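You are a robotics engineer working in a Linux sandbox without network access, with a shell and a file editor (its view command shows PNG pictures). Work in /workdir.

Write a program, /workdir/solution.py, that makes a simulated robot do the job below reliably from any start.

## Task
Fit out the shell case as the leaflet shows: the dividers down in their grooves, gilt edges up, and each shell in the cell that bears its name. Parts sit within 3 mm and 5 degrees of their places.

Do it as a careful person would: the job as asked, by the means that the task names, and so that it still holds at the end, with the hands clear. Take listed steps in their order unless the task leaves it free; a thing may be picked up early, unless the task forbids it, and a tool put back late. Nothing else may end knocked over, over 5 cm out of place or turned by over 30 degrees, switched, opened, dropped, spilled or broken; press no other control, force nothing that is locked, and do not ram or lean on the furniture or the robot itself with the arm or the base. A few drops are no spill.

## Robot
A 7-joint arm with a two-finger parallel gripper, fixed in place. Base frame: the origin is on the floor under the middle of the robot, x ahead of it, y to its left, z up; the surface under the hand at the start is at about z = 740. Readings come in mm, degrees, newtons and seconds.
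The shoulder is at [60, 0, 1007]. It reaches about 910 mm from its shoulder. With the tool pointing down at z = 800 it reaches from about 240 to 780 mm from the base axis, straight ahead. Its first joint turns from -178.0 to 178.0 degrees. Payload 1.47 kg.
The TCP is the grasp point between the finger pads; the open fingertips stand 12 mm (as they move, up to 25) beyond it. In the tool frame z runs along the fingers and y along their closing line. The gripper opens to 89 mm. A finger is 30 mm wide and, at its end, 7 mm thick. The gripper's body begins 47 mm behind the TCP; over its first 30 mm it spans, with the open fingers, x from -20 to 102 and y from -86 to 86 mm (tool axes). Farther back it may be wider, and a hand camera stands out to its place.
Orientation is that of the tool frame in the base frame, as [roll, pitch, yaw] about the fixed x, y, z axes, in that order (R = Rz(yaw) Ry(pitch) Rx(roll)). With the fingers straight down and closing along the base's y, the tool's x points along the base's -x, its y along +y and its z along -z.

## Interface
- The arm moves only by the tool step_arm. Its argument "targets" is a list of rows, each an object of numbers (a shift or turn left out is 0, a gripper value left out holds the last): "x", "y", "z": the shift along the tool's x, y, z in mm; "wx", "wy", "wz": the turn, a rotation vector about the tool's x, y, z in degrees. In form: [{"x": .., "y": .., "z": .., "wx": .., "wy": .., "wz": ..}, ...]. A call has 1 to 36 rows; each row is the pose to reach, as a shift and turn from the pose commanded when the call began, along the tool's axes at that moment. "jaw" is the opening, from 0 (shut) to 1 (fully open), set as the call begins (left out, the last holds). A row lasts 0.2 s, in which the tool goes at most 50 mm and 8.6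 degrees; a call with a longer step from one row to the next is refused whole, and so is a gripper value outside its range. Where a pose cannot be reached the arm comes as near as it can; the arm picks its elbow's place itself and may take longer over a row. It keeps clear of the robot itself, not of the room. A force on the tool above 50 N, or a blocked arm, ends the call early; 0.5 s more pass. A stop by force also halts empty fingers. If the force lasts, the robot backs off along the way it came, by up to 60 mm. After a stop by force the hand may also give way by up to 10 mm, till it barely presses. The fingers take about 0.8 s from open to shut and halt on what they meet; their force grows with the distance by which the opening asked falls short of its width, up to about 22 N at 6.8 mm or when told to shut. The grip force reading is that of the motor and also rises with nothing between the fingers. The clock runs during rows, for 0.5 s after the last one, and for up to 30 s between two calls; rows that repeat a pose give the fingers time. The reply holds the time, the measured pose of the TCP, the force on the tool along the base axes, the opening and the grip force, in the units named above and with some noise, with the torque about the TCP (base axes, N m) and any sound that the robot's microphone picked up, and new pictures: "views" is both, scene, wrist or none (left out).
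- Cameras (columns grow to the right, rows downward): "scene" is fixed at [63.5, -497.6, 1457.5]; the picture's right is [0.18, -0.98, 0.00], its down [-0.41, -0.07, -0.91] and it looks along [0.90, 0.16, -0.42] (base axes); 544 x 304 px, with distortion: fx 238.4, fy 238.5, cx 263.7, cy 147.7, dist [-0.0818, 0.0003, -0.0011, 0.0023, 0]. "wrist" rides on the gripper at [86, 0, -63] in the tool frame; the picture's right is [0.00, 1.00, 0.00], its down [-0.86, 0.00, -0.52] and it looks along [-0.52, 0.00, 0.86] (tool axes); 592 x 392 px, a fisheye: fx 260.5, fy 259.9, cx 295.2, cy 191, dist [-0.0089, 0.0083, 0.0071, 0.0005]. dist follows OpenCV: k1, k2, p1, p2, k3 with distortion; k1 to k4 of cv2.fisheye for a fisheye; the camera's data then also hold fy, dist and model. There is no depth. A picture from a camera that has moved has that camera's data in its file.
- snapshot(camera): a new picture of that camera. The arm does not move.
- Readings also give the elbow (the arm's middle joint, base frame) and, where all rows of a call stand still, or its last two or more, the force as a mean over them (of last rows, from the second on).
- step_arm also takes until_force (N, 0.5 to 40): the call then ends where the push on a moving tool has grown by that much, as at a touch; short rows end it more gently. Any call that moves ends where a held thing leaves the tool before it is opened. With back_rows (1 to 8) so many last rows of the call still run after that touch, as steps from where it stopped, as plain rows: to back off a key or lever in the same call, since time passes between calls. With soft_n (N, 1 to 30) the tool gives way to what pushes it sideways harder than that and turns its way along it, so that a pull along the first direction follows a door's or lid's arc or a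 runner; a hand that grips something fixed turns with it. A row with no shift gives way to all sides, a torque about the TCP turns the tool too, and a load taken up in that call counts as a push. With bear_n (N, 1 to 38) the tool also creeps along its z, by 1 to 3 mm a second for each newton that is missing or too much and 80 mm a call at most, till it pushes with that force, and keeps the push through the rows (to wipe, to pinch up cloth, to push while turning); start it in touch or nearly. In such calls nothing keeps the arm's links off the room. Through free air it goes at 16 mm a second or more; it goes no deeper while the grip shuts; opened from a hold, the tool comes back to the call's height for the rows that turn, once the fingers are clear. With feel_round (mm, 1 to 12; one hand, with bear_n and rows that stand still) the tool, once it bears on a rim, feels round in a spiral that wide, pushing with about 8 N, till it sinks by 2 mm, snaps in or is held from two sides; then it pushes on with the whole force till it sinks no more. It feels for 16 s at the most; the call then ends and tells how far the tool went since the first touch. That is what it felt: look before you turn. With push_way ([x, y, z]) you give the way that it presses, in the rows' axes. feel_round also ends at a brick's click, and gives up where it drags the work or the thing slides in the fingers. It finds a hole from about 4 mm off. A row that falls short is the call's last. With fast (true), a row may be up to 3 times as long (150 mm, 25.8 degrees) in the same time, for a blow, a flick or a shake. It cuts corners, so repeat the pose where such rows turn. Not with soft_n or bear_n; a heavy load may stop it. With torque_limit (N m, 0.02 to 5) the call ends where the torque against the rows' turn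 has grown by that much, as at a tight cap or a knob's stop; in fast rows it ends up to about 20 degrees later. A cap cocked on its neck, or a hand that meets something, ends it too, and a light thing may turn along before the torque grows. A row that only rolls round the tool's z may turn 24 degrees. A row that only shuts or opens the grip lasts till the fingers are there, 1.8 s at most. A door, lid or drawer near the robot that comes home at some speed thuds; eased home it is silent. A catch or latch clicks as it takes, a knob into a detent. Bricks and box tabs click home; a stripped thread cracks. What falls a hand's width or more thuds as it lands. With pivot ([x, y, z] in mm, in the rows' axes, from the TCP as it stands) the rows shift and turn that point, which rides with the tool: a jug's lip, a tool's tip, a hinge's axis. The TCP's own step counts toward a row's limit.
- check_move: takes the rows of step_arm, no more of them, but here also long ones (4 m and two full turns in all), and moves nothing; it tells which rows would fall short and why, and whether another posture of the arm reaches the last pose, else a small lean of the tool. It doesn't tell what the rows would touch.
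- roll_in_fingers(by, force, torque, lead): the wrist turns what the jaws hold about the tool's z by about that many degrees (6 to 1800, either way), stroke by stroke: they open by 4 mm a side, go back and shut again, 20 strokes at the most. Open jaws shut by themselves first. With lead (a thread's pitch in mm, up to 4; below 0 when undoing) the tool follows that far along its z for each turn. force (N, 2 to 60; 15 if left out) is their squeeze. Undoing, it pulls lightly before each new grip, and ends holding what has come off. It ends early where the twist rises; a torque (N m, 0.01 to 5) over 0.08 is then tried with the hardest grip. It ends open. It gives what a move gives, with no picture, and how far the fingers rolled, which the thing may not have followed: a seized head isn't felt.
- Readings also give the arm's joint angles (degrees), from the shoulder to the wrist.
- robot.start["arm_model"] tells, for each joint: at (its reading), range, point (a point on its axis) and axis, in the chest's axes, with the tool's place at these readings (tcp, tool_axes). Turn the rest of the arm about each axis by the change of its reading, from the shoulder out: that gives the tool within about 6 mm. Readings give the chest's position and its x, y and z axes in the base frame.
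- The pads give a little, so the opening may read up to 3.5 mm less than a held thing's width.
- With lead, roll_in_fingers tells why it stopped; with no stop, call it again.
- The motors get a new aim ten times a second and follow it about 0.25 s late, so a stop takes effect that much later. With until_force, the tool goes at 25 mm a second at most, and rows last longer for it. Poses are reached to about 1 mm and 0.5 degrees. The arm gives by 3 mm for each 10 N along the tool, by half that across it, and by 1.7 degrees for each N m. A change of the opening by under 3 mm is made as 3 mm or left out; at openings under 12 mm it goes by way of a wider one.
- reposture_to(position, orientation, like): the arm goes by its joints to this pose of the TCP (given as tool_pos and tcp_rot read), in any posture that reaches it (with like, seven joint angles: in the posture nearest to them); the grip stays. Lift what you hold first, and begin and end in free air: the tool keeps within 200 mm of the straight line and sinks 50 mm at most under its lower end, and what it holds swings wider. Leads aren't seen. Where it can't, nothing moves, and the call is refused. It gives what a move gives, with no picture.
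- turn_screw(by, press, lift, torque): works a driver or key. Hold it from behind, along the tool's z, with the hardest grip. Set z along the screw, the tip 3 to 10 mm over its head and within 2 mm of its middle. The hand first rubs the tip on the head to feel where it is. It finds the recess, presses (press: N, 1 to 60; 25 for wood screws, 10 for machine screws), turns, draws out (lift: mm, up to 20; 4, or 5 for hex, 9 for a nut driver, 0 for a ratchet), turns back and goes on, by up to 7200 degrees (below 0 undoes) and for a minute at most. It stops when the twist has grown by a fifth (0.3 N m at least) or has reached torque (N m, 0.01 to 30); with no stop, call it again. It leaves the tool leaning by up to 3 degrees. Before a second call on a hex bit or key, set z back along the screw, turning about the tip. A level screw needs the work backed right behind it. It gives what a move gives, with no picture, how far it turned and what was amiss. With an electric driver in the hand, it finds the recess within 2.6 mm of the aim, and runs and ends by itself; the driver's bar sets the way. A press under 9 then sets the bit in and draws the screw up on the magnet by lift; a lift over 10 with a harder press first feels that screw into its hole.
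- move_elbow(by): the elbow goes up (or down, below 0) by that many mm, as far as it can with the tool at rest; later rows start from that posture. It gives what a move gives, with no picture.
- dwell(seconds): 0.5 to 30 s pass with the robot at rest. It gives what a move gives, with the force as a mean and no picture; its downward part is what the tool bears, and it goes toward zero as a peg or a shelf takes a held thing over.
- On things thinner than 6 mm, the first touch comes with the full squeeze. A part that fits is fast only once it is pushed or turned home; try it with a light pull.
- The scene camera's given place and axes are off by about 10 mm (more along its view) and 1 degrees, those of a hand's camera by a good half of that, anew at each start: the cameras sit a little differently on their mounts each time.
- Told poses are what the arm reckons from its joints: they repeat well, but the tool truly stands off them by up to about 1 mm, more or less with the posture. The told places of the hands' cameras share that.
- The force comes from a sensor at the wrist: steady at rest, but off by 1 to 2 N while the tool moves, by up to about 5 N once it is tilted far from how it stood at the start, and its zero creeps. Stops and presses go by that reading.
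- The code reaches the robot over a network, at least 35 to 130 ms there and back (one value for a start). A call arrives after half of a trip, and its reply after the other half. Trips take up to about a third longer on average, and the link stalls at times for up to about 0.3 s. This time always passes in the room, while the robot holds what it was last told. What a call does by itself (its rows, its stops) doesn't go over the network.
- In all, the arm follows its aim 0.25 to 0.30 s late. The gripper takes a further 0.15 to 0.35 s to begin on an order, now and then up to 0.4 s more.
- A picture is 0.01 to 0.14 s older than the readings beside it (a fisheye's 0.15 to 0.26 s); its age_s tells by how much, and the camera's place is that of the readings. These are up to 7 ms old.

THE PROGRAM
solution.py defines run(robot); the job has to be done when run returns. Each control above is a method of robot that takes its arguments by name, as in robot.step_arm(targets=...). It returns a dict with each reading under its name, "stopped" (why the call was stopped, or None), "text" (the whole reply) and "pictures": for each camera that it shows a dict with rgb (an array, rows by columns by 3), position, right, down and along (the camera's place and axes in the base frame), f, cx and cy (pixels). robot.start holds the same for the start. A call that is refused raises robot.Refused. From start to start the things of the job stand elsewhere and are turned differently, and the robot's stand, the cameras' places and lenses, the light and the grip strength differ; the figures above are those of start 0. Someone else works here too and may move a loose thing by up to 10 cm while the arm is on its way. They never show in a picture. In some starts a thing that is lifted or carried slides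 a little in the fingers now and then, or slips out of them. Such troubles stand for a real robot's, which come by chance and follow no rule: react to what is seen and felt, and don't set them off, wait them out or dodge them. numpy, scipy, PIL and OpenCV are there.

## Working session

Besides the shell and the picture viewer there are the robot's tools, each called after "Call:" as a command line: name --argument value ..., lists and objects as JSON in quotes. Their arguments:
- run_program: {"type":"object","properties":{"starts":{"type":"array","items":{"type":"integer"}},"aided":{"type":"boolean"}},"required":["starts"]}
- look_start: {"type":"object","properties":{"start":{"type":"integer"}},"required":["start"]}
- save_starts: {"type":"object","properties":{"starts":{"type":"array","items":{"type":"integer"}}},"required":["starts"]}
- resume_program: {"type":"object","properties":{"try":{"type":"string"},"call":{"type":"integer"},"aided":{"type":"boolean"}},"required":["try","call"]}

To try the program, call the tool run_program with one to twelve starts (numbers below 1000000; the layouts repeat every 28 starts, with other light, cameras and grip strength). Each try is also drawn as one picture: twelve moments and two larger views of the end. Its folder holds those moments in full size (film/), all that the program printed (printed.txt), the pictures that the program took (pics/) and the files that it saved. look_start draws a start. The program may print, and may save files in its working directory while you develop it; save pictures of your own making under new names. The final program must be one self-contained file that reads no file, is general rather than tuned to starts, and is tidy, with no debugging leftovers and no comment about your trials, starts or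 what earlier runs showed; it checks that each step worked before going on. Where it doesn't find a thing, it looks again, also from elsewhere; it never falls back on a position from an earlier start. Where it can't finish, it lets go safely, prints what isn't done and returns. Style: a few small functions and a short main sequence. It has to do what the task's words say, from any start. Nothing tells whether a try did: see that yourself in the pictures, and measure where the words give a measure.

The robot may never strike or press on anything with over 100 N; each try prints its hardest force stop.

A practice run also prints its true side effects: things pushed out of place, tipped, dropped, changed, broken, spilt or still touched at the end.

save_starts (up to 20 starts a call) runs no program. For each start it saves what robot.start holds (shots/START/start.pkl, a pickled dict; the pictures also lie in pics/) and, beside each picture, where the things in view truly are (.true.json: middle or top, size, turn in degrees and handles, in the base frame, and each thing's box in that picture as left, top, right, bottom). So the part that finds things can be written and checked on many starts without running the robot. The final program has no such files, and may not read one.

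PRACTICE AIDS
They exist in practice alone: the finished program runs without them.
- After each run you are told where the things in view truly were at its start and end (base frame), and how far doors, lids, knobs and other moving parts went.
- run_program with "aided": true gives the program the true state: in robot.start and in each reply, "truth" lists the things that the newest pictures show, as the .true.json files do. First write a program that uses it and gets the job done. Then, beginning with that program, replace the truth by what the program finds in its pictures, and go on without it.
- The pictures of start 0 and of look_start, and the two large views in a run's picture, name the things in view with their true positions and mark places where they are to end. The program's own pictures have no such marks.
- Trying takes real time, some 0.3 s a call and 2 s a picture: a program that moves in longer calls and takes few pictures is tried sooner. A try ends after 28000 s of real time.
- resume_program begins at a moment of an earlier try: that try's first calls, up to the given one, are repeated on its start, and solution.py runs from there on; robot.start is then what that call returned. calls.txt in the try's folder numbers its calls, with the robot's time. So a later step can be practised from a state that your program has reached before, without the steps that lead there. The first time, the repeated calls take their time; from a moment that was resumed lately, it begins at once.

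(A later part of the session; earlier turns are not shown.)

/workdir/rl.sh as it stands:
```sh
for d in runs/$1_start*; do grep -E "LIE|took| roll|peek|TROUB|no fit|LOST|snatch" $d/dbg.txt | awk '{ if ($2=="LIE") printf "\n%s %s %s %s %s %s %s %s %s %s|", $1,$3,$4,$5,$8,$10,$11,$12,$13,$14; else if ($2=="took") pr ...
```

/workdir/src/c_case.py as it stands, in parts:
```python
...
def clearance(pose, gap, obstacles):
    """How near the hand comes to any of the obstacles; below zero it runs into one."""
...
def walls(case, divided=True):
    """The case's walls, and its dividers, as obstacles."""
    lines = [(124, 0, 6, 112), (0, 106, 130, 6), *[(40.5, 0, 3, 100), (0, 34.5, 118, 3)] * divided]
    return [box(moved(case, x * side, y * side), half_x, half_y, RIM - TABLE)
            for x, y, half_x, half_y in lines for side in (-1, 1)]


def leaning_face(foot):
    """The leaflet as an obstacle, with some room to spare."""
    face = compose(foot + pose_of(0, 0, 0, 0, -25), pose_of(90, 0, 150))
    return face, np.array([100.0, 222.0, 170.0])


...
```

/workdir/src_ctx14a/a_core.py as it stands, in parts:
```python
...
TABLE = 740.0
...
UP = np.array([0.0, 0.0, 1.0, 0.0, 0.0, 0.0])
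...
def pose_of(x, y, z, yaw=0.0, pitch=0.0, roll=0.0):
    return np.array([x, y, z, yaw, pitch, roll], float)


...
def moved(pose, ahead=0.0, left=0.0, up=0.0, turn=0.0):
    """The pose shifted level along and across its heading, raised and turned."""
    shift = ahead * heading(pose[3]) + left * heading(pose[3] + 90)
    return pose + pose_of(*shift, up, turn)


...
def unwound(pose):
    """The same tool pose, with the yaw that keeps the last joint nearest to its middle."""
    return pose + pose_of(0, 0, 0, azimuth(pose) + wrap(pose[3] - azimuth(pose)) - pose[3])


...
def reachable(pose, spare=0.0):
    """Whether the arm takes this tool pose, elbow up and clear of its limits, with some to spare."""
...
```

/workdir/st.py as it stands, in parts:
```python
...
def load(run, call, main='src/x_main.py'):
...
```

```bash
cd /workdir && sed -i 's/substr(\$0,1,60)/substr($0,5,75)/' rl.sh; sh rl.sh 068 | sed -E 's/ +peek ([a-z]+) \(\[[-0-9.]+, [-0-9.]+,/ \1 /g; s/LOST[^|]*/LOST/g'
```

```text
74 whelk upright (0, 753.0]) [ 0.5 -0.2] 0 |  peek 0 -1.4 [ 0.1 -0.3  0.7] [-0.5  0.   2.8] 57.5 22.0 |  peek 57.5 | roll 60 57.5 | over  762.0], 60) 57.5 |
95 whelk askew (90, 750.0]) [-1.6 0.7] -3  |   peek 4 -2.1 [ 0.9 -0.3  2. ] [ 2.2 -0.7  3.2] 56.0 22.1 |   peek 56.0 | roll 59 56.0 | over  759.0], 150) 56.0 |
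120 whelk askew (132, 749.0]) [-1.3 1.7] -1  |   peek 8 -2.4 [ 1.  -0.2  1.9] [ 1.9 -0.6  4.4] 56.8 22.0 |   peek 56.8 | roll 59 56.8 | over  757.0], 165) 56.8 |
145 whelk upright (162, 749.0]) [-0.5 -0.4] 0  |   peek 12 -2.7 [-0.1 -0.6  0.7] [ 1.1 -0.2  2.6] 57.5 21.7 |   peek 57.5 | roll 60 56.8 | over  758.0], 120) 57.3 |
170 whelk askew (132, 749.0]) [-1. -1.4] 1  |   peek 16 -3.6 [-0.1 -0.2  2.3] [-3.2 -0.6 10.6] 51.7 19.4 |   peek 47.6 | LOST| TROUBLE the arm stopped on its way: stopped in row 1: the held thing left t |
185 whelk askew (132, 749.0]) [-1.7 -1.4] 1  |   peek 0 -1.7 [ 0.4 -0.2  0.9] [-0.5 -0.2  5. ] 54.7 19.3 |   peek 54.7 | roll 59 54.5 | over  761.0], 74) 54.7 |
206 whelk askew (90, 750.0]) [-1.7 -1. ] 1 |   peek 4 -2.1 [-0.2 -0.5  1.3] [-3.5 -0.4 13. ] 48.4 20.6 | LOST| TROUBLE the arm stopped on its way: stopped in row 2: the held thing left t |
220 whelk askew (90, 750.0]) [-0.9 -0.7] 4  |   peek 8 -2.1 [-0.2 -0.4  1.1] [-5.6 -0.3 13.2] 48.4 20.8 | LOST| TROUBLE the arm stopped on its way: stopped in row 2: the held thing left t |
234 whelk askew (90, 750.0]) [-2. -0.5] 4  |   peek 12 -3.2 [-0.2 -0.7  2.5] [-5.8 -1.3 14.2] 48.9 20.5 | LOST| TROUBLE the arm stopped on its way: stopped in row 2: the held thing left t |
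248 whelk askew (90, 750.0]) [-2.2 -0.6] 4  |   peek 16 -3.4 [ 0.1 -0.9  2.5] [-5.7 -1.2 13.3] 47.6 21.0 | LOST| TROUBLE the arm stopped on its way: stopped in row 2: the held thing left t |
262 whelk askew (90, 750.0]) [-1.8 -1.2] 2  | took w29.8 g26.7 gr-0.0 |
285 whelk askew (90, 750.0]) [-2.1 -1. ] 3 |   peek 4 -2.0 [-0.2 -0.8  1.2] [-5.5 -0.2 13.2] 48.9 19.8 | LOST| TROUBLE the arm stopped on its way: stopped in row 2: the held thing left t |
299 whelk askew (90, 750.0]) [-1.3 -1.5] 5  |   peek 8 -2.2 [-0.3 -0.6  2.3] [-4.1 -0.8 13. ] 49.1 20.5 | LOST| TROUBLE the arm stopped on its way: stopped in row 2: the held thing left t |
313 whelk askew (90, 750.0]) [-1.7 -0.8] 3  |   peek 12 -2.4 [-0.5 -0.7  1.3] [-3.9 -0.8 11.6] 50.0 18.4 | LOST| TROUBLE the arm stopped on its way: stopped in row 2: the held thing left t |

62 whelk upright (0, 753.0]) [0.2 0.4] 0  | took w29.8 g27.7 gr0.1 |
85 whelk upright (0, 753.0]) [0.4 0.2] 0  |  peek 4 -1.9 [0.5 0.  0.6] [-0.8 -0.5  3.5] 57.7 28.2 |  peek 57.7 | roll 60 57.7 | over  762.0], 60) 57.7 |
106 whelk askew (51, 755.0]) [ 0.9 -0.6] 2 |   peek 8 -2.3 [ 0.3 -0.5  0.6] [-0.7 -1.2  3.1] 57.7 27.7 |   peek 57.7 | roll 60 57.7 | over  759.0], 116) 57.7 |
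127 whelk askew (132, 749.0]) [-1.5 -0.9] 2  |   peek 12 -2.6 [ 0.9 -1.   0.5] [-1.2  0.  11.3] 52.1 16.3 |   peek 44.0 | LOST| TROUBLE the arm stopped on its way: stopped in row 1: the held thing left t |
144 whelk askew (132, 749.0]) [-1. -1.1] 0  | took w29.8 g28.3 gr0.2 |
168 whelk askew (132, 749.0]) [-1.3 -1.6] 1  |   peek 0 -1.2 [0.1 0.3 0.6] [-0.6  0.7  4.1] 54.9 24.1 | LOST| TROUBLE the arm stopped on its way: stopped in row 2: the held thing left t | LOST|
184 whelk askew (132, 749.0]) [-1.2 -1.6] 1  |   peek 4 -1.8 [0.1 0.  0.6] [-0.9  1.5  9.6] 50.7 16.4 |   peek 48.4 | LOST| TROUBLE the arm stopped on its way: stopped in row 1: the held thing left t |
199 whelk askew (132, 749.0]) [-0.7 -1.2] 1  |   peek 8 -2.1 [0.2 0.5 0.6] [ 0.6 -1.3  3. ] 57.1 27.9 |   peek 57.1 | roll 59 57.1 | over  760.0], 75) 57.1 |
226 whelk askew (90, 750.0]) [-1.5 -1.4] 2  |   peek 12 -3.0 [ 0.2 -0.5  1.8] [-1.4  1.5 10.1] 50.4 15.4 |   peek 45.6 | LOST| TROUBLE the arm stopped on its way: stopped in row 1: the held thing left t |
241 whelk askew (90, 750.0]) [-1. -1.6] 5  |   peek 16 -3.2 [-0.8  0.5  1.9] [-1.5  2.1  9.9] 49.3 14.5 | LOST| TROUBLE the arm stopped on its way: stopped in row 2: the held thing left t |
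261 whelk askew (90, 750.0]) [-1.1 -1.2] 4  |   peek 0 -1.4 [-0.1  0.3  0.1] [-1.9  3.4 11.1] 49.3 16.7 | LOST| TROUBLE the arm stopped on its way: stopped in row 2: the held thing left t | LOST|
275 whelk askew (90, 750.0]) [-0.9 -1. ] 5 |   peek 4 -1.8 [-0.3  0.3  0.5] [-0.8  1.7  9.9] 49.3 14.5 | LOST| TROUBLE the arm stopped on its way: stopped in row 2: the held thing left t |
289 whelk askew (90, 750.0]) [-1.7 -1.2] 4  |   peek 8 -2.2 [-0.5  0.5  0.5] [-1.   1.1 10. ] 50.1 15.1 | LOST| TROUBLE the arm stopped on its way: stopped in row 2: the held thing left t |
303 whelk askew (90, 750.0]) [-1. -1.7] 5  |   peek 12 -2.6 [-0.1  0.2  0.5] [-1.9  2.  10.5] 49.6 13.9 | LOST| TROUBLE the arm stopped on its way: stopped in row 2: the held thing left t |
```

```bash
cd /workdir && sed -n 140,185p src/d_div.py; cat > t1.py <<'EOF'
from lib import *
import re,glob
seen={}
for d in sorted(glob.glob('runs/0[45]*_start*')):
    s=int(d.split('start')[1])%28
    if s in seen: continue
    try: S=pickle.load(open(d+'/states.pkl','rb'))
    except: continue
    if not S: continue
    st=S[max(S)]
    if st.get('rack_middle') and st.get('divided'): seen[s]=st
for s,st in sorted(seen.items()):
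    rack,case,leaf=(np.array(st[k]) for k in ('rack_middle','case','leaflet'))
    out=''
    for side in (-1,1):
      for along in (-40,0,40):
        place=moved(np.r_[rack[:2],TABLE+6,rack[3:]],along,side*75,turn=-side*90)
        ok=lambda t,g: all(reachable(unwound(t)+u*UP) and clearance(t+u*UP,g,walls(case)+[leaning_face(leaf)])>1 for u in (0,50))
        out+=' '+''.join('F' if ok(moved(place,up=24,turn=t),40) else '.' for t in (0,180))+''.join('T' if ok(moved(place,up=20,turn=t)+pose_of(0,0,0,0,-10),76) else '.' for t in (90,-90))
    print(s,rack[[0,1,3]],out)
EOF
python t1.py
```

```text
            bench.arm.open_to(DIVIDER_GAP)
            withdraw(bench.arm)
            if not stopped:
                return
            break
    raise Trouble("the rack cannot be turned")


def pick_divider(bench, kind, groove, left):
    """The farthest divider of this kind in the rack, which holds so many; and the others there.

    A rack that is partly out of reach is turned, and turned back before the last one is taken.
    """
    for _ in range(4):
        racked = racked_dividers(bench, left)
        divider = next((pose for name, pose in racked[::-1] if name == kind), None)
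        if divider is None:
            raise Trouble(f"there is no {kind} divider in the rack")
        middle = bench.rack if left == len(GROOVES) else bench.rack_middle
        aside = to_local(divider, middle[:3])[1]
        bench.rack_middle = moved(divider, left=aside - wrap(aside - SLOT_PITCH / 2, SLOT_PITCH))
        if len(racked) == 1 and abs(bench.rack_turn) > 8:
            turn_rack(bench, divider, [-bench.rack_turn])
        elif plan_divider(bench, kind, divider, groove) is None:
            turn_rack(bench, racked[0][1], [
                angle for angle in sorted(range(-90, 91, 10), key=abs)[1:] if all(
                    plan_divider(bench, name, turned_about(pose, bench.rack_middle, angle * share),
                                 groove) is not None
                    for name, pose in racked for share in (0.65, 1))])
        else:
            return divider, [item for item in racked if item[1] is not divider]
    raise Trouble(f"the {kind} divider is out of reach")


def aim_divider(bench, kind, groove, grip):
    """Bring the held divider over its groove and measure both.

    Gives the tool pose that seats it, and how far it has slid down in the fingers.
    """
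    arm = bench.arm
    for _ in range(3):
        pose = seating_pose(bench, kind, groove, grip)
        if pose is None:
            break
        bench.travel(pose + 58 * UP, RIM + 60)
        view = arm.look()
0 [519.12 485.27 179.05]  .... ...T FF.T FFTT FFTT FFTT
1 [583.42 421.21   4.36]  FFTT FFTT FFTT FF.T ...T ...T
2 [569.18 477.82  18.13]  FFTT FFTT FFT. FF.T ...T ....
4 [565.05 586.6  148.27]  .... .... .... F.T. F.TT F.TT
5 [436.16 521.32 176.75]  ...T FF.T FFTT FFTT FFTT FFTT
6 [512.07 474.74   8.15]  FFTT FFTT FFTT FFTT FF.T ...T
7 [563.07 259.51   8.16]  FF.. FF.T FF.T FFTT FFTT FFTT
8 [454.02 589.14 175.46]  .... .... .... FF.. FF.. FF..
9 [510.51 586.26   3.65]  FFTT FFT. FFT. .... .... ....
10 [465.48 540.97 173.64]  .... .... ...T FFTT FFTT FFTT
11 [522.55 413.17 168.47]  FF.T FFTT FFTT FFTT FFTT FFTT
12 [485.49 422.76 161.37]  FFTT FFTT FFTT FFTT FFTT FFTT
13 [514.6  527.38  26.05]  FFTT FFTT FFT. FF.T ...T ....
14 [507.   431.59  27.77]  FF.T FF.T FF.T FFTT FFTT FF.T
15 [610.38 299.95  17.86]  FF.T FF.T FF.T FFTT FFTT FF.T
16 [535.27 441.08 162.43]  ...T FF.T FF.T FFTT FFTT FFTT
17 [536.36 429.48  26.08]  FF.T FF.T FF.T FFTT FFTT FF.T
18 [527.11 543.48 167.94]  .... .... .... FFTT FFTT FFTT
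19 [562.87 474.9   33.39]  FF.T FF.. .... FFTT FF.T ....
20 [503.17 592.37   9.72]  FFTT FFT. ..T. .... .... ....
21 [544.9  587.54  13.1 ]  FFT. ..T. .... .... .... ....
22 [646.52 316.02 172.07]  ...T FF.T FF.T FFTT FFTT FFTT
23 [644.59 416.45 156.74]  .... .... .... FFTT FFTT FFTT
24 [557.08 498.76   2.94]  FFTT FFTT FFT. ...T .... ....
25 [580.67 466.02 172.02]  .... .... ...T FFTT FFTT FFTT
26 [527.19 496.24 177.07]  .... ...T ...T FF.. FF.. FF..
27 [670.9  260.9    1.78]  FF.. FF.. FF.. FFTT FF.T ...T
```

```bash
cd /workdir && ls && wc -l src/*.py && cat src/g_fallen.py
```

```text
__pycache__
avg.pkl
ba0.py
build.sh
cam0.py
caserows.pkl
cl.py
col.py
coldata.pkl
dbg.txt
details.pkl
draws.py
drops.py
ds.py
dv.sh
e1.py
ed.py
explib.py
g_endgrip.bak
geo0.py
incell.py
layouts.py
lib.py
mkviews.py
mont.py
mount0.pkl
mounts.pkl
nres.py
offs.py
olives.pkl
pics
plan_test.py
res.py
resume.sh
rl.sh
runs
shellviews.pkl
shots
show.py
slides.py
solution.py
src
src_ctx10a
src_ctx11_start
src_ctx12a
src_ctx13a
src_ctx14a
src_ctx5
src_ctx6
src_ctx7
src_ctx9a
st.py
start0
summ.py
t.py
t1.py
t2.py
t3.py
t4.py
topviews.pkl
tr.py
truemounts.pkl
view
   300 src/a_core.py
   126 src/b_fit.py
   288 src/c_case.py
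   258 src/d_div.py
   277 src/d_stray.py
    72 src/dev.py
   202 src/e_shellsee.py
   248 src/f_shellmove.py
   287 src/g_fallen.py
   112 src/h_place.py
    27 src/x_collect.py
    31 src/x_drop.py
    35 src/x_dropdiv.py
    46 src/x_dropshell.py
    11 src/x_exp.py
    35 src/x_flip.py
    53 src/x_grip.py
    53 src/x_ins.py
    48 src/x_main.py
    48 src/x_nudge.py
    17 src/x_one.py
    25 src/x_prof.py
    43 src/x_push.py
    23 src/x_rec.py
    17 src/x_roll.py
    19 src/x_shell.py
    51 src/x_tumble.py
     7 src/x_up.py
  2759 total


# ---------------------------------------------------------------- shells that have slipped out

def cover_grips(bench, shell, cover, top):
    """Ways to grip what covers these points up to this height: cost, gap, least gap, tool pose.

    The deeper the upright fingers get and the more room they have, the less it costs.
    """
    middle, obstacles = cover.mean(axis=0), surroundings(bench, shell)
    floor = FLOOR if in_case(bench.case, middle) else TABLE
    levels = ((floor + 1, 0), (TABLE + 16.5, 3), (RIM - 6.5, 6), (RIM + 2.5, 10))
    for turn, ahead in itertools.product(range(-90, 90, 10), (0, -7, 7)):
        frame = moved(pose_of(*middle[:2], 0, aligned(bench.case, azimuth(middle))[3] + turn), ahead)
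        spots = to_local(frame, cover)
        spots = spots[np.abs(spots[:, 0]) < 15.5]
        right, left = (spots[side > side.max() - 1.5] for side in (-spots[:, 1], spots[:, 1]))
        width = left[:, 1].max() - right[:, 1].min()
        askew = max(left[:, 0].min() - right[:, 0].max(), right[:, 0].min() - left[:, 0].max(), 0)
        fair = 30 * askew / max(width, 1) + 0.1 * width + 0.3 * abs(ahead)
        for level, high in (item for item in levels if item[0] < top - 3):
            for room, aside, tight in ((12, 0, 0), (7, 0, 1), (7, 2, 2), (7, -2, 2), (3, 0, 3),
                                       (3, 2, 5), (3, -2, 5), (0, 0, 6), (-3, 0, 9)):
                tool = moved(frame, 0, left[:, 1].max() - width / 2 + aside, level + tip_length(width))
                gaps = list(itertools.takewhile(lambda gap: clearance(tool, gap, obstacles) > 0.5,
                                                np.arange(min(width + room, FULL_GAP), 0, -6)))
                if gaps and gaps[-1] < max(width - 14, 6):
                    tool = reachable_turn(bench, tool, gaps[0])
                    if tool is not None:
                        yield fair + high + tight, gaps[0], gaps[-1], tool
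                    break


def reachable_turn(bench, tool, gap):
    """The tool pose, or its twin with the fingers swapped, if the arm can come down on it."""
    twins = sorted(map(unwound, (tool, compose(tool, pose_of(0, 0, 0, 180)))),
                   key=lambda twin: abs(twin[3] - azimuth(twin)))
    return next((twin for twin in twins
                 if bench.allows(twin, gap) and bench.allows(twin + 50 * UP, gap)), None)


def lift_out(bench, shell, gap, least, tool):
    """Grip the shell from this tool pose, and lay it on a bare place of the table."""
    arm = bench.arm
    goals = (reachable_turn(bench, pose_of(*spot[:2], TABLE + tip_length(gap), tool[3]), gap)
             for spot in free_spots(bench, shell, tool))
    goal = next((goal for goal in goals if goal is not None), None)
    if goal is None:
        raise Trouble(f"there is no bare place for the {shell.name}")
    arm.open_to(gap)
    bench.travel(np.r_[tool[:2], RIM + 30 + tip_length(gap), tool[3:]], CRUISE)
    for last in (False, True):
        if arm.slide(tool, 1.5, until_force=4):
            arm.slide(arm.aim + 0.7 * UP)
        bench.taken_at = arm.aim
        arm.open_to(least)
        dbg('  snatch', shell.name, 'tips', round(tool[2] - tip_length(gap) - FLOOR), 'short', round(arm.pose[2] - tool[2], 1), 'gap', round(gap), 'least', round(least), 'got', arm.gap, arm.holding, arm.force)
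        if last or not arm.holding or arm.pose[2] < tool[2] + 6:
            break
        arm.open_to(min(arm.gap + 6, gap))
    if not arm.holding:
        arm.open_to(min(arm.gap + 4, gap))
        withdraw(arm)
        return
    bench.in_hand, hanging = shell, arm.pose[2] - FLOOR
    arm.go(arm.aim + 12 * UP, 3, until_force=5)
    arm.go(arm.aim + 33 * UP, 8)
    bench.travel(np.r_[goal[:2], TABLE + hanging + 15, goal[3:]], arm.aim[2])
    set_down(bench, goal, pose_of(*goal[:2], TABLE))


def rake(bench, shell, cover):
    """Push the shell toward the middle of its cell, with the back of a finger that starts at a wall."""
    arm, spots = bench.arm, to_local(bench.case, cover)[:, :2]
    middle, half = cell_middle(bench.case, cover.mean(axis=0)), CELL / 2 - 3
    off = (spots.min(axis=0) + spots.max(axis=0)) / 2 - middle
    depth = RIM - FLOOR - min(shell.height - 12, 8)
    lean = np.degrees(np.arcsin((depth + 3) / FULL_GAP))
    for axis in np.argsort(-np.abs(off)):
        out = np.eye(2)[axis] * np.sign(off[axis])
        spot = np.where(out, out * (half - 1.2), np.clip(off, 17 - half, half - 17)) + middle
        finger = compose(bench.case, pose_of(*spot, -depth, bearing(out) - 90, 0, lean))
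        start = compose(finger, pose_of(0, FULL_GAP / 2, tip_length(FULL_GAP)))
        start = reachable_turn(bench, start, FULL_GAP)
        if start is None or abs(off[axis]) < 1.5:
            continue
        bench.travel(start + 32 * UP, CRUISE)
        arm.slide(start, 1.5, until_force=6)
        height = arm.pose[2] - start[2]
        room = half[axis] - abs(off[axis]) - np.ptp(spots[:, axis]) / 2
        way = min(abs(off[axis]), 20) + (0.5 if height > 1 else max(room - 8, 0))
        dbg('  rake', shell.name, axis, off, 'room', round(room, 1), 'h', round(height, 1), 'way', round(way, 1))
        path = np.linspace(arm.aim, arm.aim - pose_of(*way * heading(finger[3] + 90), 0), 12)
        arm.follow(path, **{"bear_n": 4} if height > 1 else {"until_force": 3})
        withdraw(arm)
        off[axis] = 0


def finger_at(finger, gap):
    """The tool pose that has the end of its right pad at this pose."""
    return compose(finger, pose_of(0, gap / 2, tip_length(gap)))


def pries(bench, shell, cover):
    """Ways to set a finger down beside the shell, the other one beyond the opposite wall.

    Each is the room beside the shell, the gap, the tool pose, and the foot of that wall.
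    """
    middle, obstacles = cell_middle(bench.case, cover.mean(axis=0)), surroundings(bench, shell)
    for turn in range(0, 360, 90):
        frame = compose(bench.case, pose_of(*middle, FLOOR - RIM, turn))
        spots, half = to_local(frame, cover), np.roll(CELL, turn // 90) / 2 - 3
        edge = spots[spots[:, 1] < spots[:, 1].min() + 4].mean(axis=0)[0]
        along, room = np.clip(edge, 16.5 - half[0], half[0] - 16.5), spots[:, 1].min() + half[1]
        for lean, gap in itertools.product((0, 6, 12, 19), range(50, 90, 3)):
            back = 15 + 29 * np.tan(np.radians(lean))
            finger = moved(frame, along, max(back, room - 4) - half[1]) + pose_of(0, 0, 0, 0, 0, lean)
            tools = [finger_at(moved(finger, 0, y), gap) for y in (0, 2 * half[1] - np.ptp(spots[:, 1]) - max(back, room - 4))]
            if (np.ptp(spots[:, 1]) + back < 2 * half[1] and to_local(frame, tools[0][:3])[1] + gap / 2 > half[1] + 6
                    and all(clearance(tool, gap, obstacles) > 0.5 for tool in tools)):
                tool = reachable_turn(bench, tools[0], gap)
                if tool is not None:
                    yield room - back, gap, tool, moved(frame, along, half[1])
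                    break


def pry_up(bench, shell, gap, tool, wall):
    """Push the shell against the wall and raise its near edge, till both fingers get at its faces."""
    arm, way = bench.arm, pose_of(*heading(wall[3] + 90), 0)
    arm.open_to(gap)
    bench.travel(tool + 32 * UP, CRUISE)
    rest = arm.force
    for _ in range(4):
        arm.slide(np.r_[arm.aim[:2], tool[2] - 2, tool[3:]], 1.5, until_force=4)
        dbg('  down', round(arm.pose[2] - tool[2], 1), arm.force - rest)
        if arm.pose[2] < tool[2] + 1.5:
            break
        start = arm.aim
        arm.follow(np.linspace(start, start + 6 * way, 7), bear_n=3)
        arm.slide(start + 2 * UP)
    arm.slide(arm.aim + 0.5 * UP)
    arm.slide(arm.aim + 25 * way, 1, until_force=2.5)
    dbg('  push', to_local(wall, arm.pose[:3]) - [0, gap / 2, 0], arm.force - rest, arm.gap); PEEK(arm, shell, 'pushed')
    top = np.r_[arm.aim[:2], RIM + 2 + tip_length(shell.height), tool[3], 0, 0]
    for part in (0.5, 1):
        arm.follow(np.linspace(arm.aim, arm.aim + part * (np.r_[arm.aim[:2], top[2:]] - arm.aim), 19)[1:], bear_n=3, push_way=(way[:3] @ tool_axes(arm.aim)).tolist())
        dbg('  lift', to_local(wall, arm.pose[:3]) - [0, gap / 2, 0], arm.force - rest, arm.gap, arm.reply['stopped']); PEEK(arm, shell, 'lifted')
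    goal = arm.aim - (to_local(wall, arm.aim[:3])[1] + shell.height / 2) * way
    for pose, width in zip(np.linspace(arm.aim, goal, 5)[1:], np.linspace(gap, shell.height, 5)[1:]):
        arm.open_to(width, pose)
        PEEK(arm, shell, 'closing')
    arm.open_to(0)
    dbg('  pried', arm.gap, arm.holding, arm.force - rest)


def fish_out(bench, shell, lie, cover, tries):
    """Take one step toward getting the shell away from the case: grip it, or rake it free."""
    top = FLOOR + shell.height if lie != "askew" or tries % 4 else np.inf
    ways = sorted(cover_grips(bench, shell, cover, top), key=lambda way: way[0])
    if in_case(bench.case, cover.mean(axis=0)) and (tries % 2 or not ways):
        rake(bench, shell, cover)
    elif ways:
        lift_out(bench, shell, *ways[tries // 4 % len(ways)][1:])
    else:
        raise Trouble(f"there is no way to take hold of the {shell.name}")


def hinged(axis, pitch, gap, back=0.0):
    """The tool pose that leans by the pitch and has its pads, near their tips, on the axis."""
    return compose(axis + pose_of(0, 0, 0, 0, pitch), pose_of(-back, 0, tip_length(gap) - 7))


def fits(bench, shell, tools, gap):
    """Whether the hand can take these poses on the table, and rise from them."""
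    obstacles = surroundings(bench, shell)
    return all(bench.allows(tool, gap) and bench.allows(tool + 60 * UP, gap)
               and clearance(tool, gap, obstacles) > 0.5 for tool in tools)


def rim_grip(bench, shell, pose):
    """For a shell on its back: the grip by its rim that leans back, and the tool pose; or None.

    The shell is to stand on the edge behind the fingers, which had best be a broad one.
    """
    def broad(grip):
        spots = to_local(grip.middle, shell.outline)
        return np.ptp(spots[spots[:, 0] < spots[:, 0].min() + 1, 1])

    grips = [Grip(shell, turn, 0) for turn in range(0, 360, 18)]
    grips = [grip for grip in grips if not grip.skew and grip.square]
    for grip in grips:
        axis = unwound(compose(pose + (shell.height - 2) * UP, grip.middle))
        tool = hinged(axis, -33, grip.width)
        if broad(grip) > 0.7 * max(map(broad, grips)) and fits(bench, shell, [tool], grip.span + 14):
            return grip, tool
    return None


def wall_stand(bench, shell, grip):
    """Where the held shell can stand on edge, its back to the case's wall: the axis of the grip."""
    height = TABLE - to_local(grip.middle, shell.outline)[:, 0].min()
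    stands = []
    for turn, along in itertools.product(range(0, 360, 90), (0, 35, -35, 65, -65)):
        facing = np.r_[bench.case[:2], height, bench.case[3] + turn, 0, 0]
        stands.append(unwound(moved(facing, -OUTSIDE[turn % 180 // 90] - shell.height + 2, along)))
    for axis in sorted(stands, key=lambda axis: distance(axis, bench.shells[shell])):
        tools = [hinged(axis, pitch, grip.width, 8) for pitch in (-15, 20, 55)]
        tools += [hinged(moved(axis, -50), pitch, grip.width) for pitch in (-15, 55)]
        if fits(bench, shell, tools, grip.width + 8) and all(
                distance(moved(axis, -back), pose) > 55 for back in (0, 50)
                for other, pose in bench.shells.items()
                if other is not shell and not in_case(bench.case, pose[:3])):
            return axis
    raise Trouble(f"there is no room to turn the {shell.name} over")


def turn_over(bench, shell, grip, tool):
    """Turn the shell over in two quarter turns; between them it stands on edge against the case."""
    arm = bench.arm
    find_case(bench)
    axis, back = wall_stand(bench, shell, grip), max(24 - shell.height, 0)
    arm.open_to(grip.span + 14)
    bench.travel(tool + 40 * UP, CRUISE)
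    if arm.feel_down(tool, 0) > 2:
        raise Trouble(f"the fingers came down on something by the {shell.name}")
    close_on(bench, grip.width - 9, f"the {shell.name}")
    bench.in_hand, width = shell, arm.gap
    stand = hinged(axis, 55, width)
    bench.travel(moved(stand, -8, up=15), CRUISE)
    arm.feel_down(moved(stand, -8), 4, 2.5)
    dbg('  stand', arm.pose - moved(stand, -8), arm.gap)
    stand[2] = arm.pose[2] + 1
    arm.go(moved(stand, -8))
    arm.slide(moved(stand, 2), 1, until_force=2)
    dbg('  wall', relative(stand * [1, 1, 1, 1, 0, 0], arm.pose)[:3], arm.force)
    axis = axis + np.r_[(arm.pose - hinged(axis, 55, width))[:3], 0, 0, 0] - 0.7 * UP
    bench.leave(np.r_[axis[:2], TABLE, axis[3:]])
    arm.open_to(width + 3, hinged(axis, 55, width))
    PEEK(arm, shell, 'opened')
    arm.follow([hinged(axis, pitch, width, back * (55 - pitch) / 70) for pitch in np.linspace(55, -15, 11)[1:]])
    PEEK(arm, shell, 'swung')
    close_on(bench, grip.width - 9, f"the {shell.name}")
    bench.in_hand = shell
    axis = moved(axis, -50)
    arm.go(moved(arm.aim, -8, up=8))
    arm.go(hinged(axis + 15 * UP, 55, width, back))
    PEEK(arm, shell, 'turned')
    set_down(bench, hinged(axis - 8 * UP, 55, width, back), np.r_[moved(axis, -8)[:2], TABLE, axis[3:]])


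LEAN = [0]
def end_grip(bench, shell, pose):
    """The tool poses that take a shell by its ends, and lay it down a fifth of a turn on; or None."""
    across, length = aligned(moved(pose, turn=90), azimuth(pose) + 90), np.ptp(shell.outline[:, 0])
    side = heading(pose[3] - across[3])[1]
    start = compose(unwound(across) + pose_of(0, 0, 0, 0, 0, LEAN[0] * side), pose_of(7, 0, tip_length(length)))
    start[2] += (length / 2 + 13) * np.sin(np.radians(LEAN[0])) + 0.4
    end = pose_of(*across[:2], TABLE + 25, start[3], 60)
    return (start, end) if fits(bench, shell, np.linspace(start, end, 4), length + 16) else None


def roll_over(bench, shell, start, end):
    """Roll a shell that lies on its side, low over the table, and always to the left."""
    arm, length = bench.arm, np.ptp(shell.outline[:, 0])
    arm.open_to(length + 6)
    bench.travel(start + 35 * UP, RIM + 40)
    h = arm.feel_down(start, 8, 3)
    arm.go(np.r_[start[:2], arm.pose[2] - 0.3, start[3:]]); f0 = arm.force
    bench.taken_at = arm.aim
    arm.open_to(length - 14)
    dbg('  peek', LEAN[0], round(h, 1), f0, arm.force, arm.gap, arm.reply['grip_force'])
    bench.in_hand = shell
    arm.go(arm.aim + 10 * UP, 5)
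    dbg('  peek', arm.gap)
    arm.go(end + 8 * UP)
    dbg('  roll', arm.pose[4], arm.gap, arm.reply['stopped'])
    PEEK(arm, shell, 'over')
    set_down(bench, end, np.r_[end[:2], TABLE, end[3], 0, 0])


def right_shell(bench, shell, lie, pose):
    """Take one step toward having a fallen shell lie the right way up. False if there is none."""
    plan, step = (rim_grip, turn_over) if lie == "back" else (end_grip, roll_over)
    way = plan(bench, shell, pose)
    if way:
        step(bench, shell, *way)
    return bool(way) or restage(bench, shell, pose, plan)
```

```bash
cd /workdir && cat src/h_place.py src/x_main.py src/dev.py
```

```text
# ---------------------------------------------------------------- each shell to its place

def survey(bench):
    """Look over the table from all stations, and note where each of the shells shows best."""
    views = [bench.look_from(pose) for pose in STATIONS]

    def spot(shell):
        return best_of(spot_shell(view, shell, bench.case, list(bench.shells.values())) for view in views)

    for shell in sorted(SHELLS, key=lambda shell: -spot(shell)[0]):
        bench.shells[shell] = spot(shell)[1]


def hiding_places(bench, shell):
    """Where to look for the shell: its last place, then the likeliest nearby, then all over."""
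    tried = [pose for other, pose in bench.shells.items() if other is not shell]
    form = shell.upset() if shell in bench.fallen else shell
    yield bench.shells[shell]
    views = [bench.look_down(bench.shells[shell], 260), find_case(bench)]
    for count in range(5):
        if count == 2:
            views += [bench.look_from(pose) for pose in STATIONS]
        score, spot = best_of(spot_shell(view, form, bench.case, tried) for view in views)
        dbg('  spot', shell.name, round(score, 2), spot[:2])
        if score > 0.12 or count >= 2:
            tried.append(spot)
            yield spot
        if count == 3:
            tried = []


def lies_upright(bench, view, shell, seen):
    least = 0.85 if shell.rolls else 0.72 if shell in bench.fallen else 0.6
    if seen.score < 0.15 or seen.share < least or not 0.92 < seen.size < 1.055:
        return False
    if shell.name != "olive":
        return True
    back = speckles(view, shell, seen.pose)
    first = bench.backs.setdefault(shell, back)
    return cv2.matchTemplate(back, first[3:-3, 5:-5], cv2.TM_CCOEFF_NORMED).max() > 0.5


def view_shell(bench, shell):
    """Look straight down on the shell's place; gives how it lies, its pose, and what it covers."""
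    view = bench.look_down(bench.shells[shell], 170)
    if in_case(bench.case, bench.shells[shell][:3]) and not sees_case(bench, view):
        find_case(bench)
        view = bench.look_down(bench.shells[shell], 170)
    near = bench.shells[shell]
    near = pose_of(*near[:2], FLOOR if in_case(bench.case, near[:3]) else TABLE)
    seen = measure_shell(view, shell, near, bench.case)
    dbg(' see', shell.name, np.round(seen[:3], 2).tolist(), seen.pose[:4])
    if lies_upright(bench, view, shell, seen):
        return "upright", seen.pose, to_world(seen.pose, shell.outline)
    if shell not in bench.fallen and not in_case(bench.case, near[:3]):
        return None, seen.pose if seen.score > 0.08 else near, None
    if not shell.rolls:
        seen = measure_shell(view, shell.upset(), near, bench.case)
        dbg(' back', shell.name, np.round(seen[:3], 2).tolist(), seen.pose[:4])
        if seen.score > 0.15 and seen.share > 0.7 and 0.95 < seen.size < 1.06:
            return "back", seen.pose, to_world(seen.pose, shell.outline)
    cover = silhouette(bench, view, shell.upset(), near)
    dbg(' cover', shell.name, len(cover), len(cover) and cover.mean(axis=0))
    if not 250 < len(cover) < 3200:
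        return None, near, None
    return "askew", lengthwise(cover, near[2]), cover


def locate_shell(bench, shell):
    """Find and measure the shell; gives how it lies, its pose, and the points that it covers."""
    bench.arm.open_to(FULL_GAP)
    last = bench.shells[shell]
    for place in hiding_places(bench, shell):
        for _ in range(3):
            bench.shells[shell] = place
            lie, place, cover = view_shell(bench, shell)
            if distance(place, bench.shells[shell]) < 10:
                break
        bench.shells[shell] = place if lie else last
        if lie:
            bench.fallen |= {shell} if lie != "upright" else set()
            return lie, place, cover
    bench.fallen.add(shell)
    raise Trouble(f"the {shell.name} is not to be seen")


def place_shell(bench, shell):
    """Move the shell until it is seen in its place. True if it was there already."""
    draws = tries = 0
    for moves in range(MOVES):
        lie, pose, cover = locate_shell(bench, shell)
        place, upright = shell_place(bench.case, shell), lie == "upright"
        shift, twist = distance(pose, place), abs(wrap(pose[3] - place[3]))
        t = truth(bench.arm, shell.name); dbg('LIE', shell.name, lie, t and (t['tilt'], t['centre']))
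        if upright and in_case(bench.case, pose[:3]): dbg('OFF', shell.name, relative(place, pose)[:2], round(wrap(pose[3] - place[3]), 1))
        if upright and shift < 2.1 + 0.08 * draws and twist < 3 + 0.2 * draws:
            return moves == 0
        if upright and shift < 25 and (shell.wide or twist < 40):
            lay = {"whelk": -2.3, "cowrie": 0 if twist > 3.5 else LAY}.get(shell.name, LAY)
            draw_shell(bench, shell, pose, shell_place(bench.case, shell, lay), draws // 3)
            draws = min(draws + 1, 6)
        elif upright and (grip := direct_grip(bench, shell, pose)):
            take_shell(bench, shell, pose, grip)
            lay_in_cell(bench, shell, grip)
        elif in_case(bench.case, pose[:3]) or not (
                restage(bench, shell, pose, direct_grip) if upright
                else right_shell(bench, shell, lie, pose)):
            fish_out(bench, shell, lie, cover, tries)
            tries += 1
    raise Trouble(f"the {shell.name} does not stay in its place")


# ---------------------------------------------------------------- the job

def attempt(bench, step, *arguments, tries=3):
    """Run a step, anew after any trouble. Gives its result; raises the last trouble."""
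    for left in reversed(range(tries)):
        try:
            return step(bench, *arguments)
        except Exception as trouble:
            dbg('TROUBLE', trouble if isinstance(trouble, Trouble) else 'CRASH ' + traceback.format_exc())
            let_go(bench)
            if not left:
                raise Trouble(trouble) from None


def lay_out_shells(bench):
    """Go through the shells until a whole round finds them all in place. Gives what is amiss."""
    survey(bench)
    source = np.mean(list(bench.shells.values()), axis=0)
    order = sorted(SHELLS, key=lambda shell: -distance(shell_place(bench.case, shell), source))
    for _ in range(6):
        dbg('ROUND')
        settled, amiss = True, []
        for shell in order:
            try:
                settled &= attempt(bench, place_shell, shell, tries=2)
            except Trouble as trouble:
                amiss.append(f"the {shell.name} is not in its place ({trouble})")
        if settled and not amiss:
            return []
        for kind, groove in GROOVES[2:] * (not settled):
            attempt(bench, pressed_home, kind, groove)
    return amiss or ["the shells that were moved last are not checked again"]


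def run(robot):
    bench = Bench(robot)
    try:
        attempt(bench, get_bearings)
        for index in range(len(GROOVES)):
            attempt(bench, fit_divider, index, tries=6)
        bench.divided = True
        amiss = lay_out_shells(bench)
    except Trouble as trouble:
        amiss = [f"the case is not fitted out ({trouble})"]
    bench.arm.slide(np.r_[bench.arm.aim[:2], max(bench.arm.aim[2], CRUISE), bench.arm.aim[3:]])
    print("Not done: " + "; ".join(amiss) if amiss else "The case is fitted out.")

# ---- development hooks
import pickle, traceback
LOG = []
np.set_printoptions(precision=1, suppress=True, linewidth=200)
DBG = open('dbg.txt', 'w')
SPY = []
def dbg(*a): print(SPY[0].n, *a, file=DBG, flush=True)
def truth(arm, name):
    return next((q for q in arm.reply.get('truth') or [] if name in q['name']), None)
PEEKING = False
def PEEK(arm, shell, what):
    if PEEKING:
        arm.follow([arm.aim] * 2, views='wrist'); t = truth(arm, shell.name); dbg('  peek', what, t and (t['centre'], t['tilt']), arm.gap)
DROP = globals().get('DROP', lambda *a: None)
DROP_SHELL = globals().get('DROP_SHELL', lambda *a: None)
MOVES = globals().get('MOVES', 30)
def TRUE_DIV(bench, kind, body):
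    T = [q for _, r in LOG[-7:] for q in r.get('truth') or [] if kind + ' divider' in q['name']]
    if T:
        t = min(T, key=lambda q: np.linalg.norm(body[:3] - q['centre']) + abs(wrap(body[3] - q['yaw'], 180)))
        dbg('   true', t['centre'], t['yaw'], t['tilt'], t['foot_top_z'], 'err', to_local(pose_of(*t['centre'], t['yaw']), body[:3]), round(wrap(body[3] - t['yaw'], 180), 1))
KNOWN={'stopped','text','t','tool_pos','tcp_rot','force','ft_torque','finger_gap','grip_force','joint angles','elbow','chest position','chest axes','pictures','truth','mean force',"joints allow a turn about the tool's z of",'arm_model'}
class Spy:
    def __init__(s, robot):
        s._r = robot; s.start = robot.start; s.Refused = robot.Refused; s.n = 0; s.out = open('calls_log.txt', 'w')
        LOG.append(('start', robot.start)); SPY[:] = [s]
    def __getattr__(s, name):
        f = getattr(s._r, name)
        def g(**kw):
            import sys
            fr = sys._getframe(1).f_locals
            r = f(**kw); s.n += 1
            st = [x.name for x in traceback.extract_stack()[:-1] if x.name not in ('follow', 'g', 'go', 'slide', '<genexpr>')]
            st = st[len(st) - st[::-1].index('run'):] if 'run' in st else st
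            if 'tool_pos' in r:
                print(s.n, r['t'], '>'.join(st[-3:]), np.round(measured_pose(r), 1).tolist(), 'e', (np.round(measured_pose(r) - fr['poses'][-1], 1)[:4].tolist() if 'poses' in fr else ''), 'F', r['force'], r['ft_torque'], 'g', r['finger_gap'], r['grip_force'], 'j', [round(j) for j in r['joint angles']], {k: v for k, v in kw.items() if k not in ('targets', 'views')}, (r['stopped'] or '')[:60], [(k[:40], str(v)[:90]) for k, v in r.items() if k not in KNOWN and not k.startswith('stopped')] or '', file=s.out, flush=True)
            if 'held thing left' in (r.get('stopped') or ''): dbg('LOST', r['t'], '>'.join(st[-3:]), measured_pose(r), 'gap', r['finger_gap'])
            for q in r.get('truth') or []:
                key = (q['name'], q['tilt'] // 6)
                if q['tilt'] > 5 and ('shell' in q['name'] or 'divider' in q['name'] or 'star' in q['name']) and 'leaflet' not in q['name'] and key not in TILTS: TILTS.add(key); dbg('TILT', q['name'], q['centre'], q['yaw'], q['tilt'])
            if BENCH: STATES[s.n] = state_of(BENCH[0])
            if r.get('pictures'): LOG.append(((s.n, st), dict(r, mount=fr['self'].mount.copy())))
            return r
        return g
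BENCH, STATES, TILTS, BACKS = [], {}, set(), {}
_told = told_mount
def told_mount(reply): return np.zeros(6) if 'STATE' in globals() else _told(reply)
_init = Bench.__init__
def _bench_init(self, robot):
    _init(self, robot); BENCH[:] = [self]
    if 'STATE' in globals():
        for k, v in STATE.items():
            if k == 'shells': self.shells = {q: np.array(v[q.name]) for q in SHELLS if q.name in v}
            elif k == 'backs': self.backs = {q: np.float32(v[q.name]) for q in SHELLS if q.name in v}
            elif k == 'fallen': self.fallen = {q for q in SHELLS if q.name in v}
            elif k == 'in_hand': self.in_hand = next((q for q in SHELLS if q.name == v), None)
            elif k == 'standing': self.standing = [(np.array(p), np.array(h)) for p, h in v]
            elif k == 'mount': setattr(self.arm, k, np.array(v))
            else: setattr(self, k, np.array(v) if isinstance(v, list) else v)
        self.arm.aim = self.arm.pose
Bench.__init__ = _bench_init
def state_of(b):
    L = lambda v: np.round(v, 3).tolist() if isinstance(v, (np.ndarray, np.floating)) else v
    d = {k: L(v) for k, v in vars(b).items() if k not in ('arm', 'shells', 'fallen', 'in_hand', 'backs', 'standing')}
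    return dict(d, standing=[(L(p), L(h)) for p, h in b.standing], backs={q.name: BACKS.setdefault(id(v), np.round(v, 2).tolist()) for q, v in b.backs.items()}, fallen=[q.name for q in b.fallen], in_hand=b.in_hand and b.in_hand.name, mount=L(b.arm.mount), shells={q.name: L(v) for q, v in b.shells.items()})
_run = run
def run(robot):
    try:
        _run(Spy(robot))
    finally:
        pickle.dump(LOG, open('log.pkl', 'wb')); pickle.dump(STATES, open('states.pkl', 'wb'))
```

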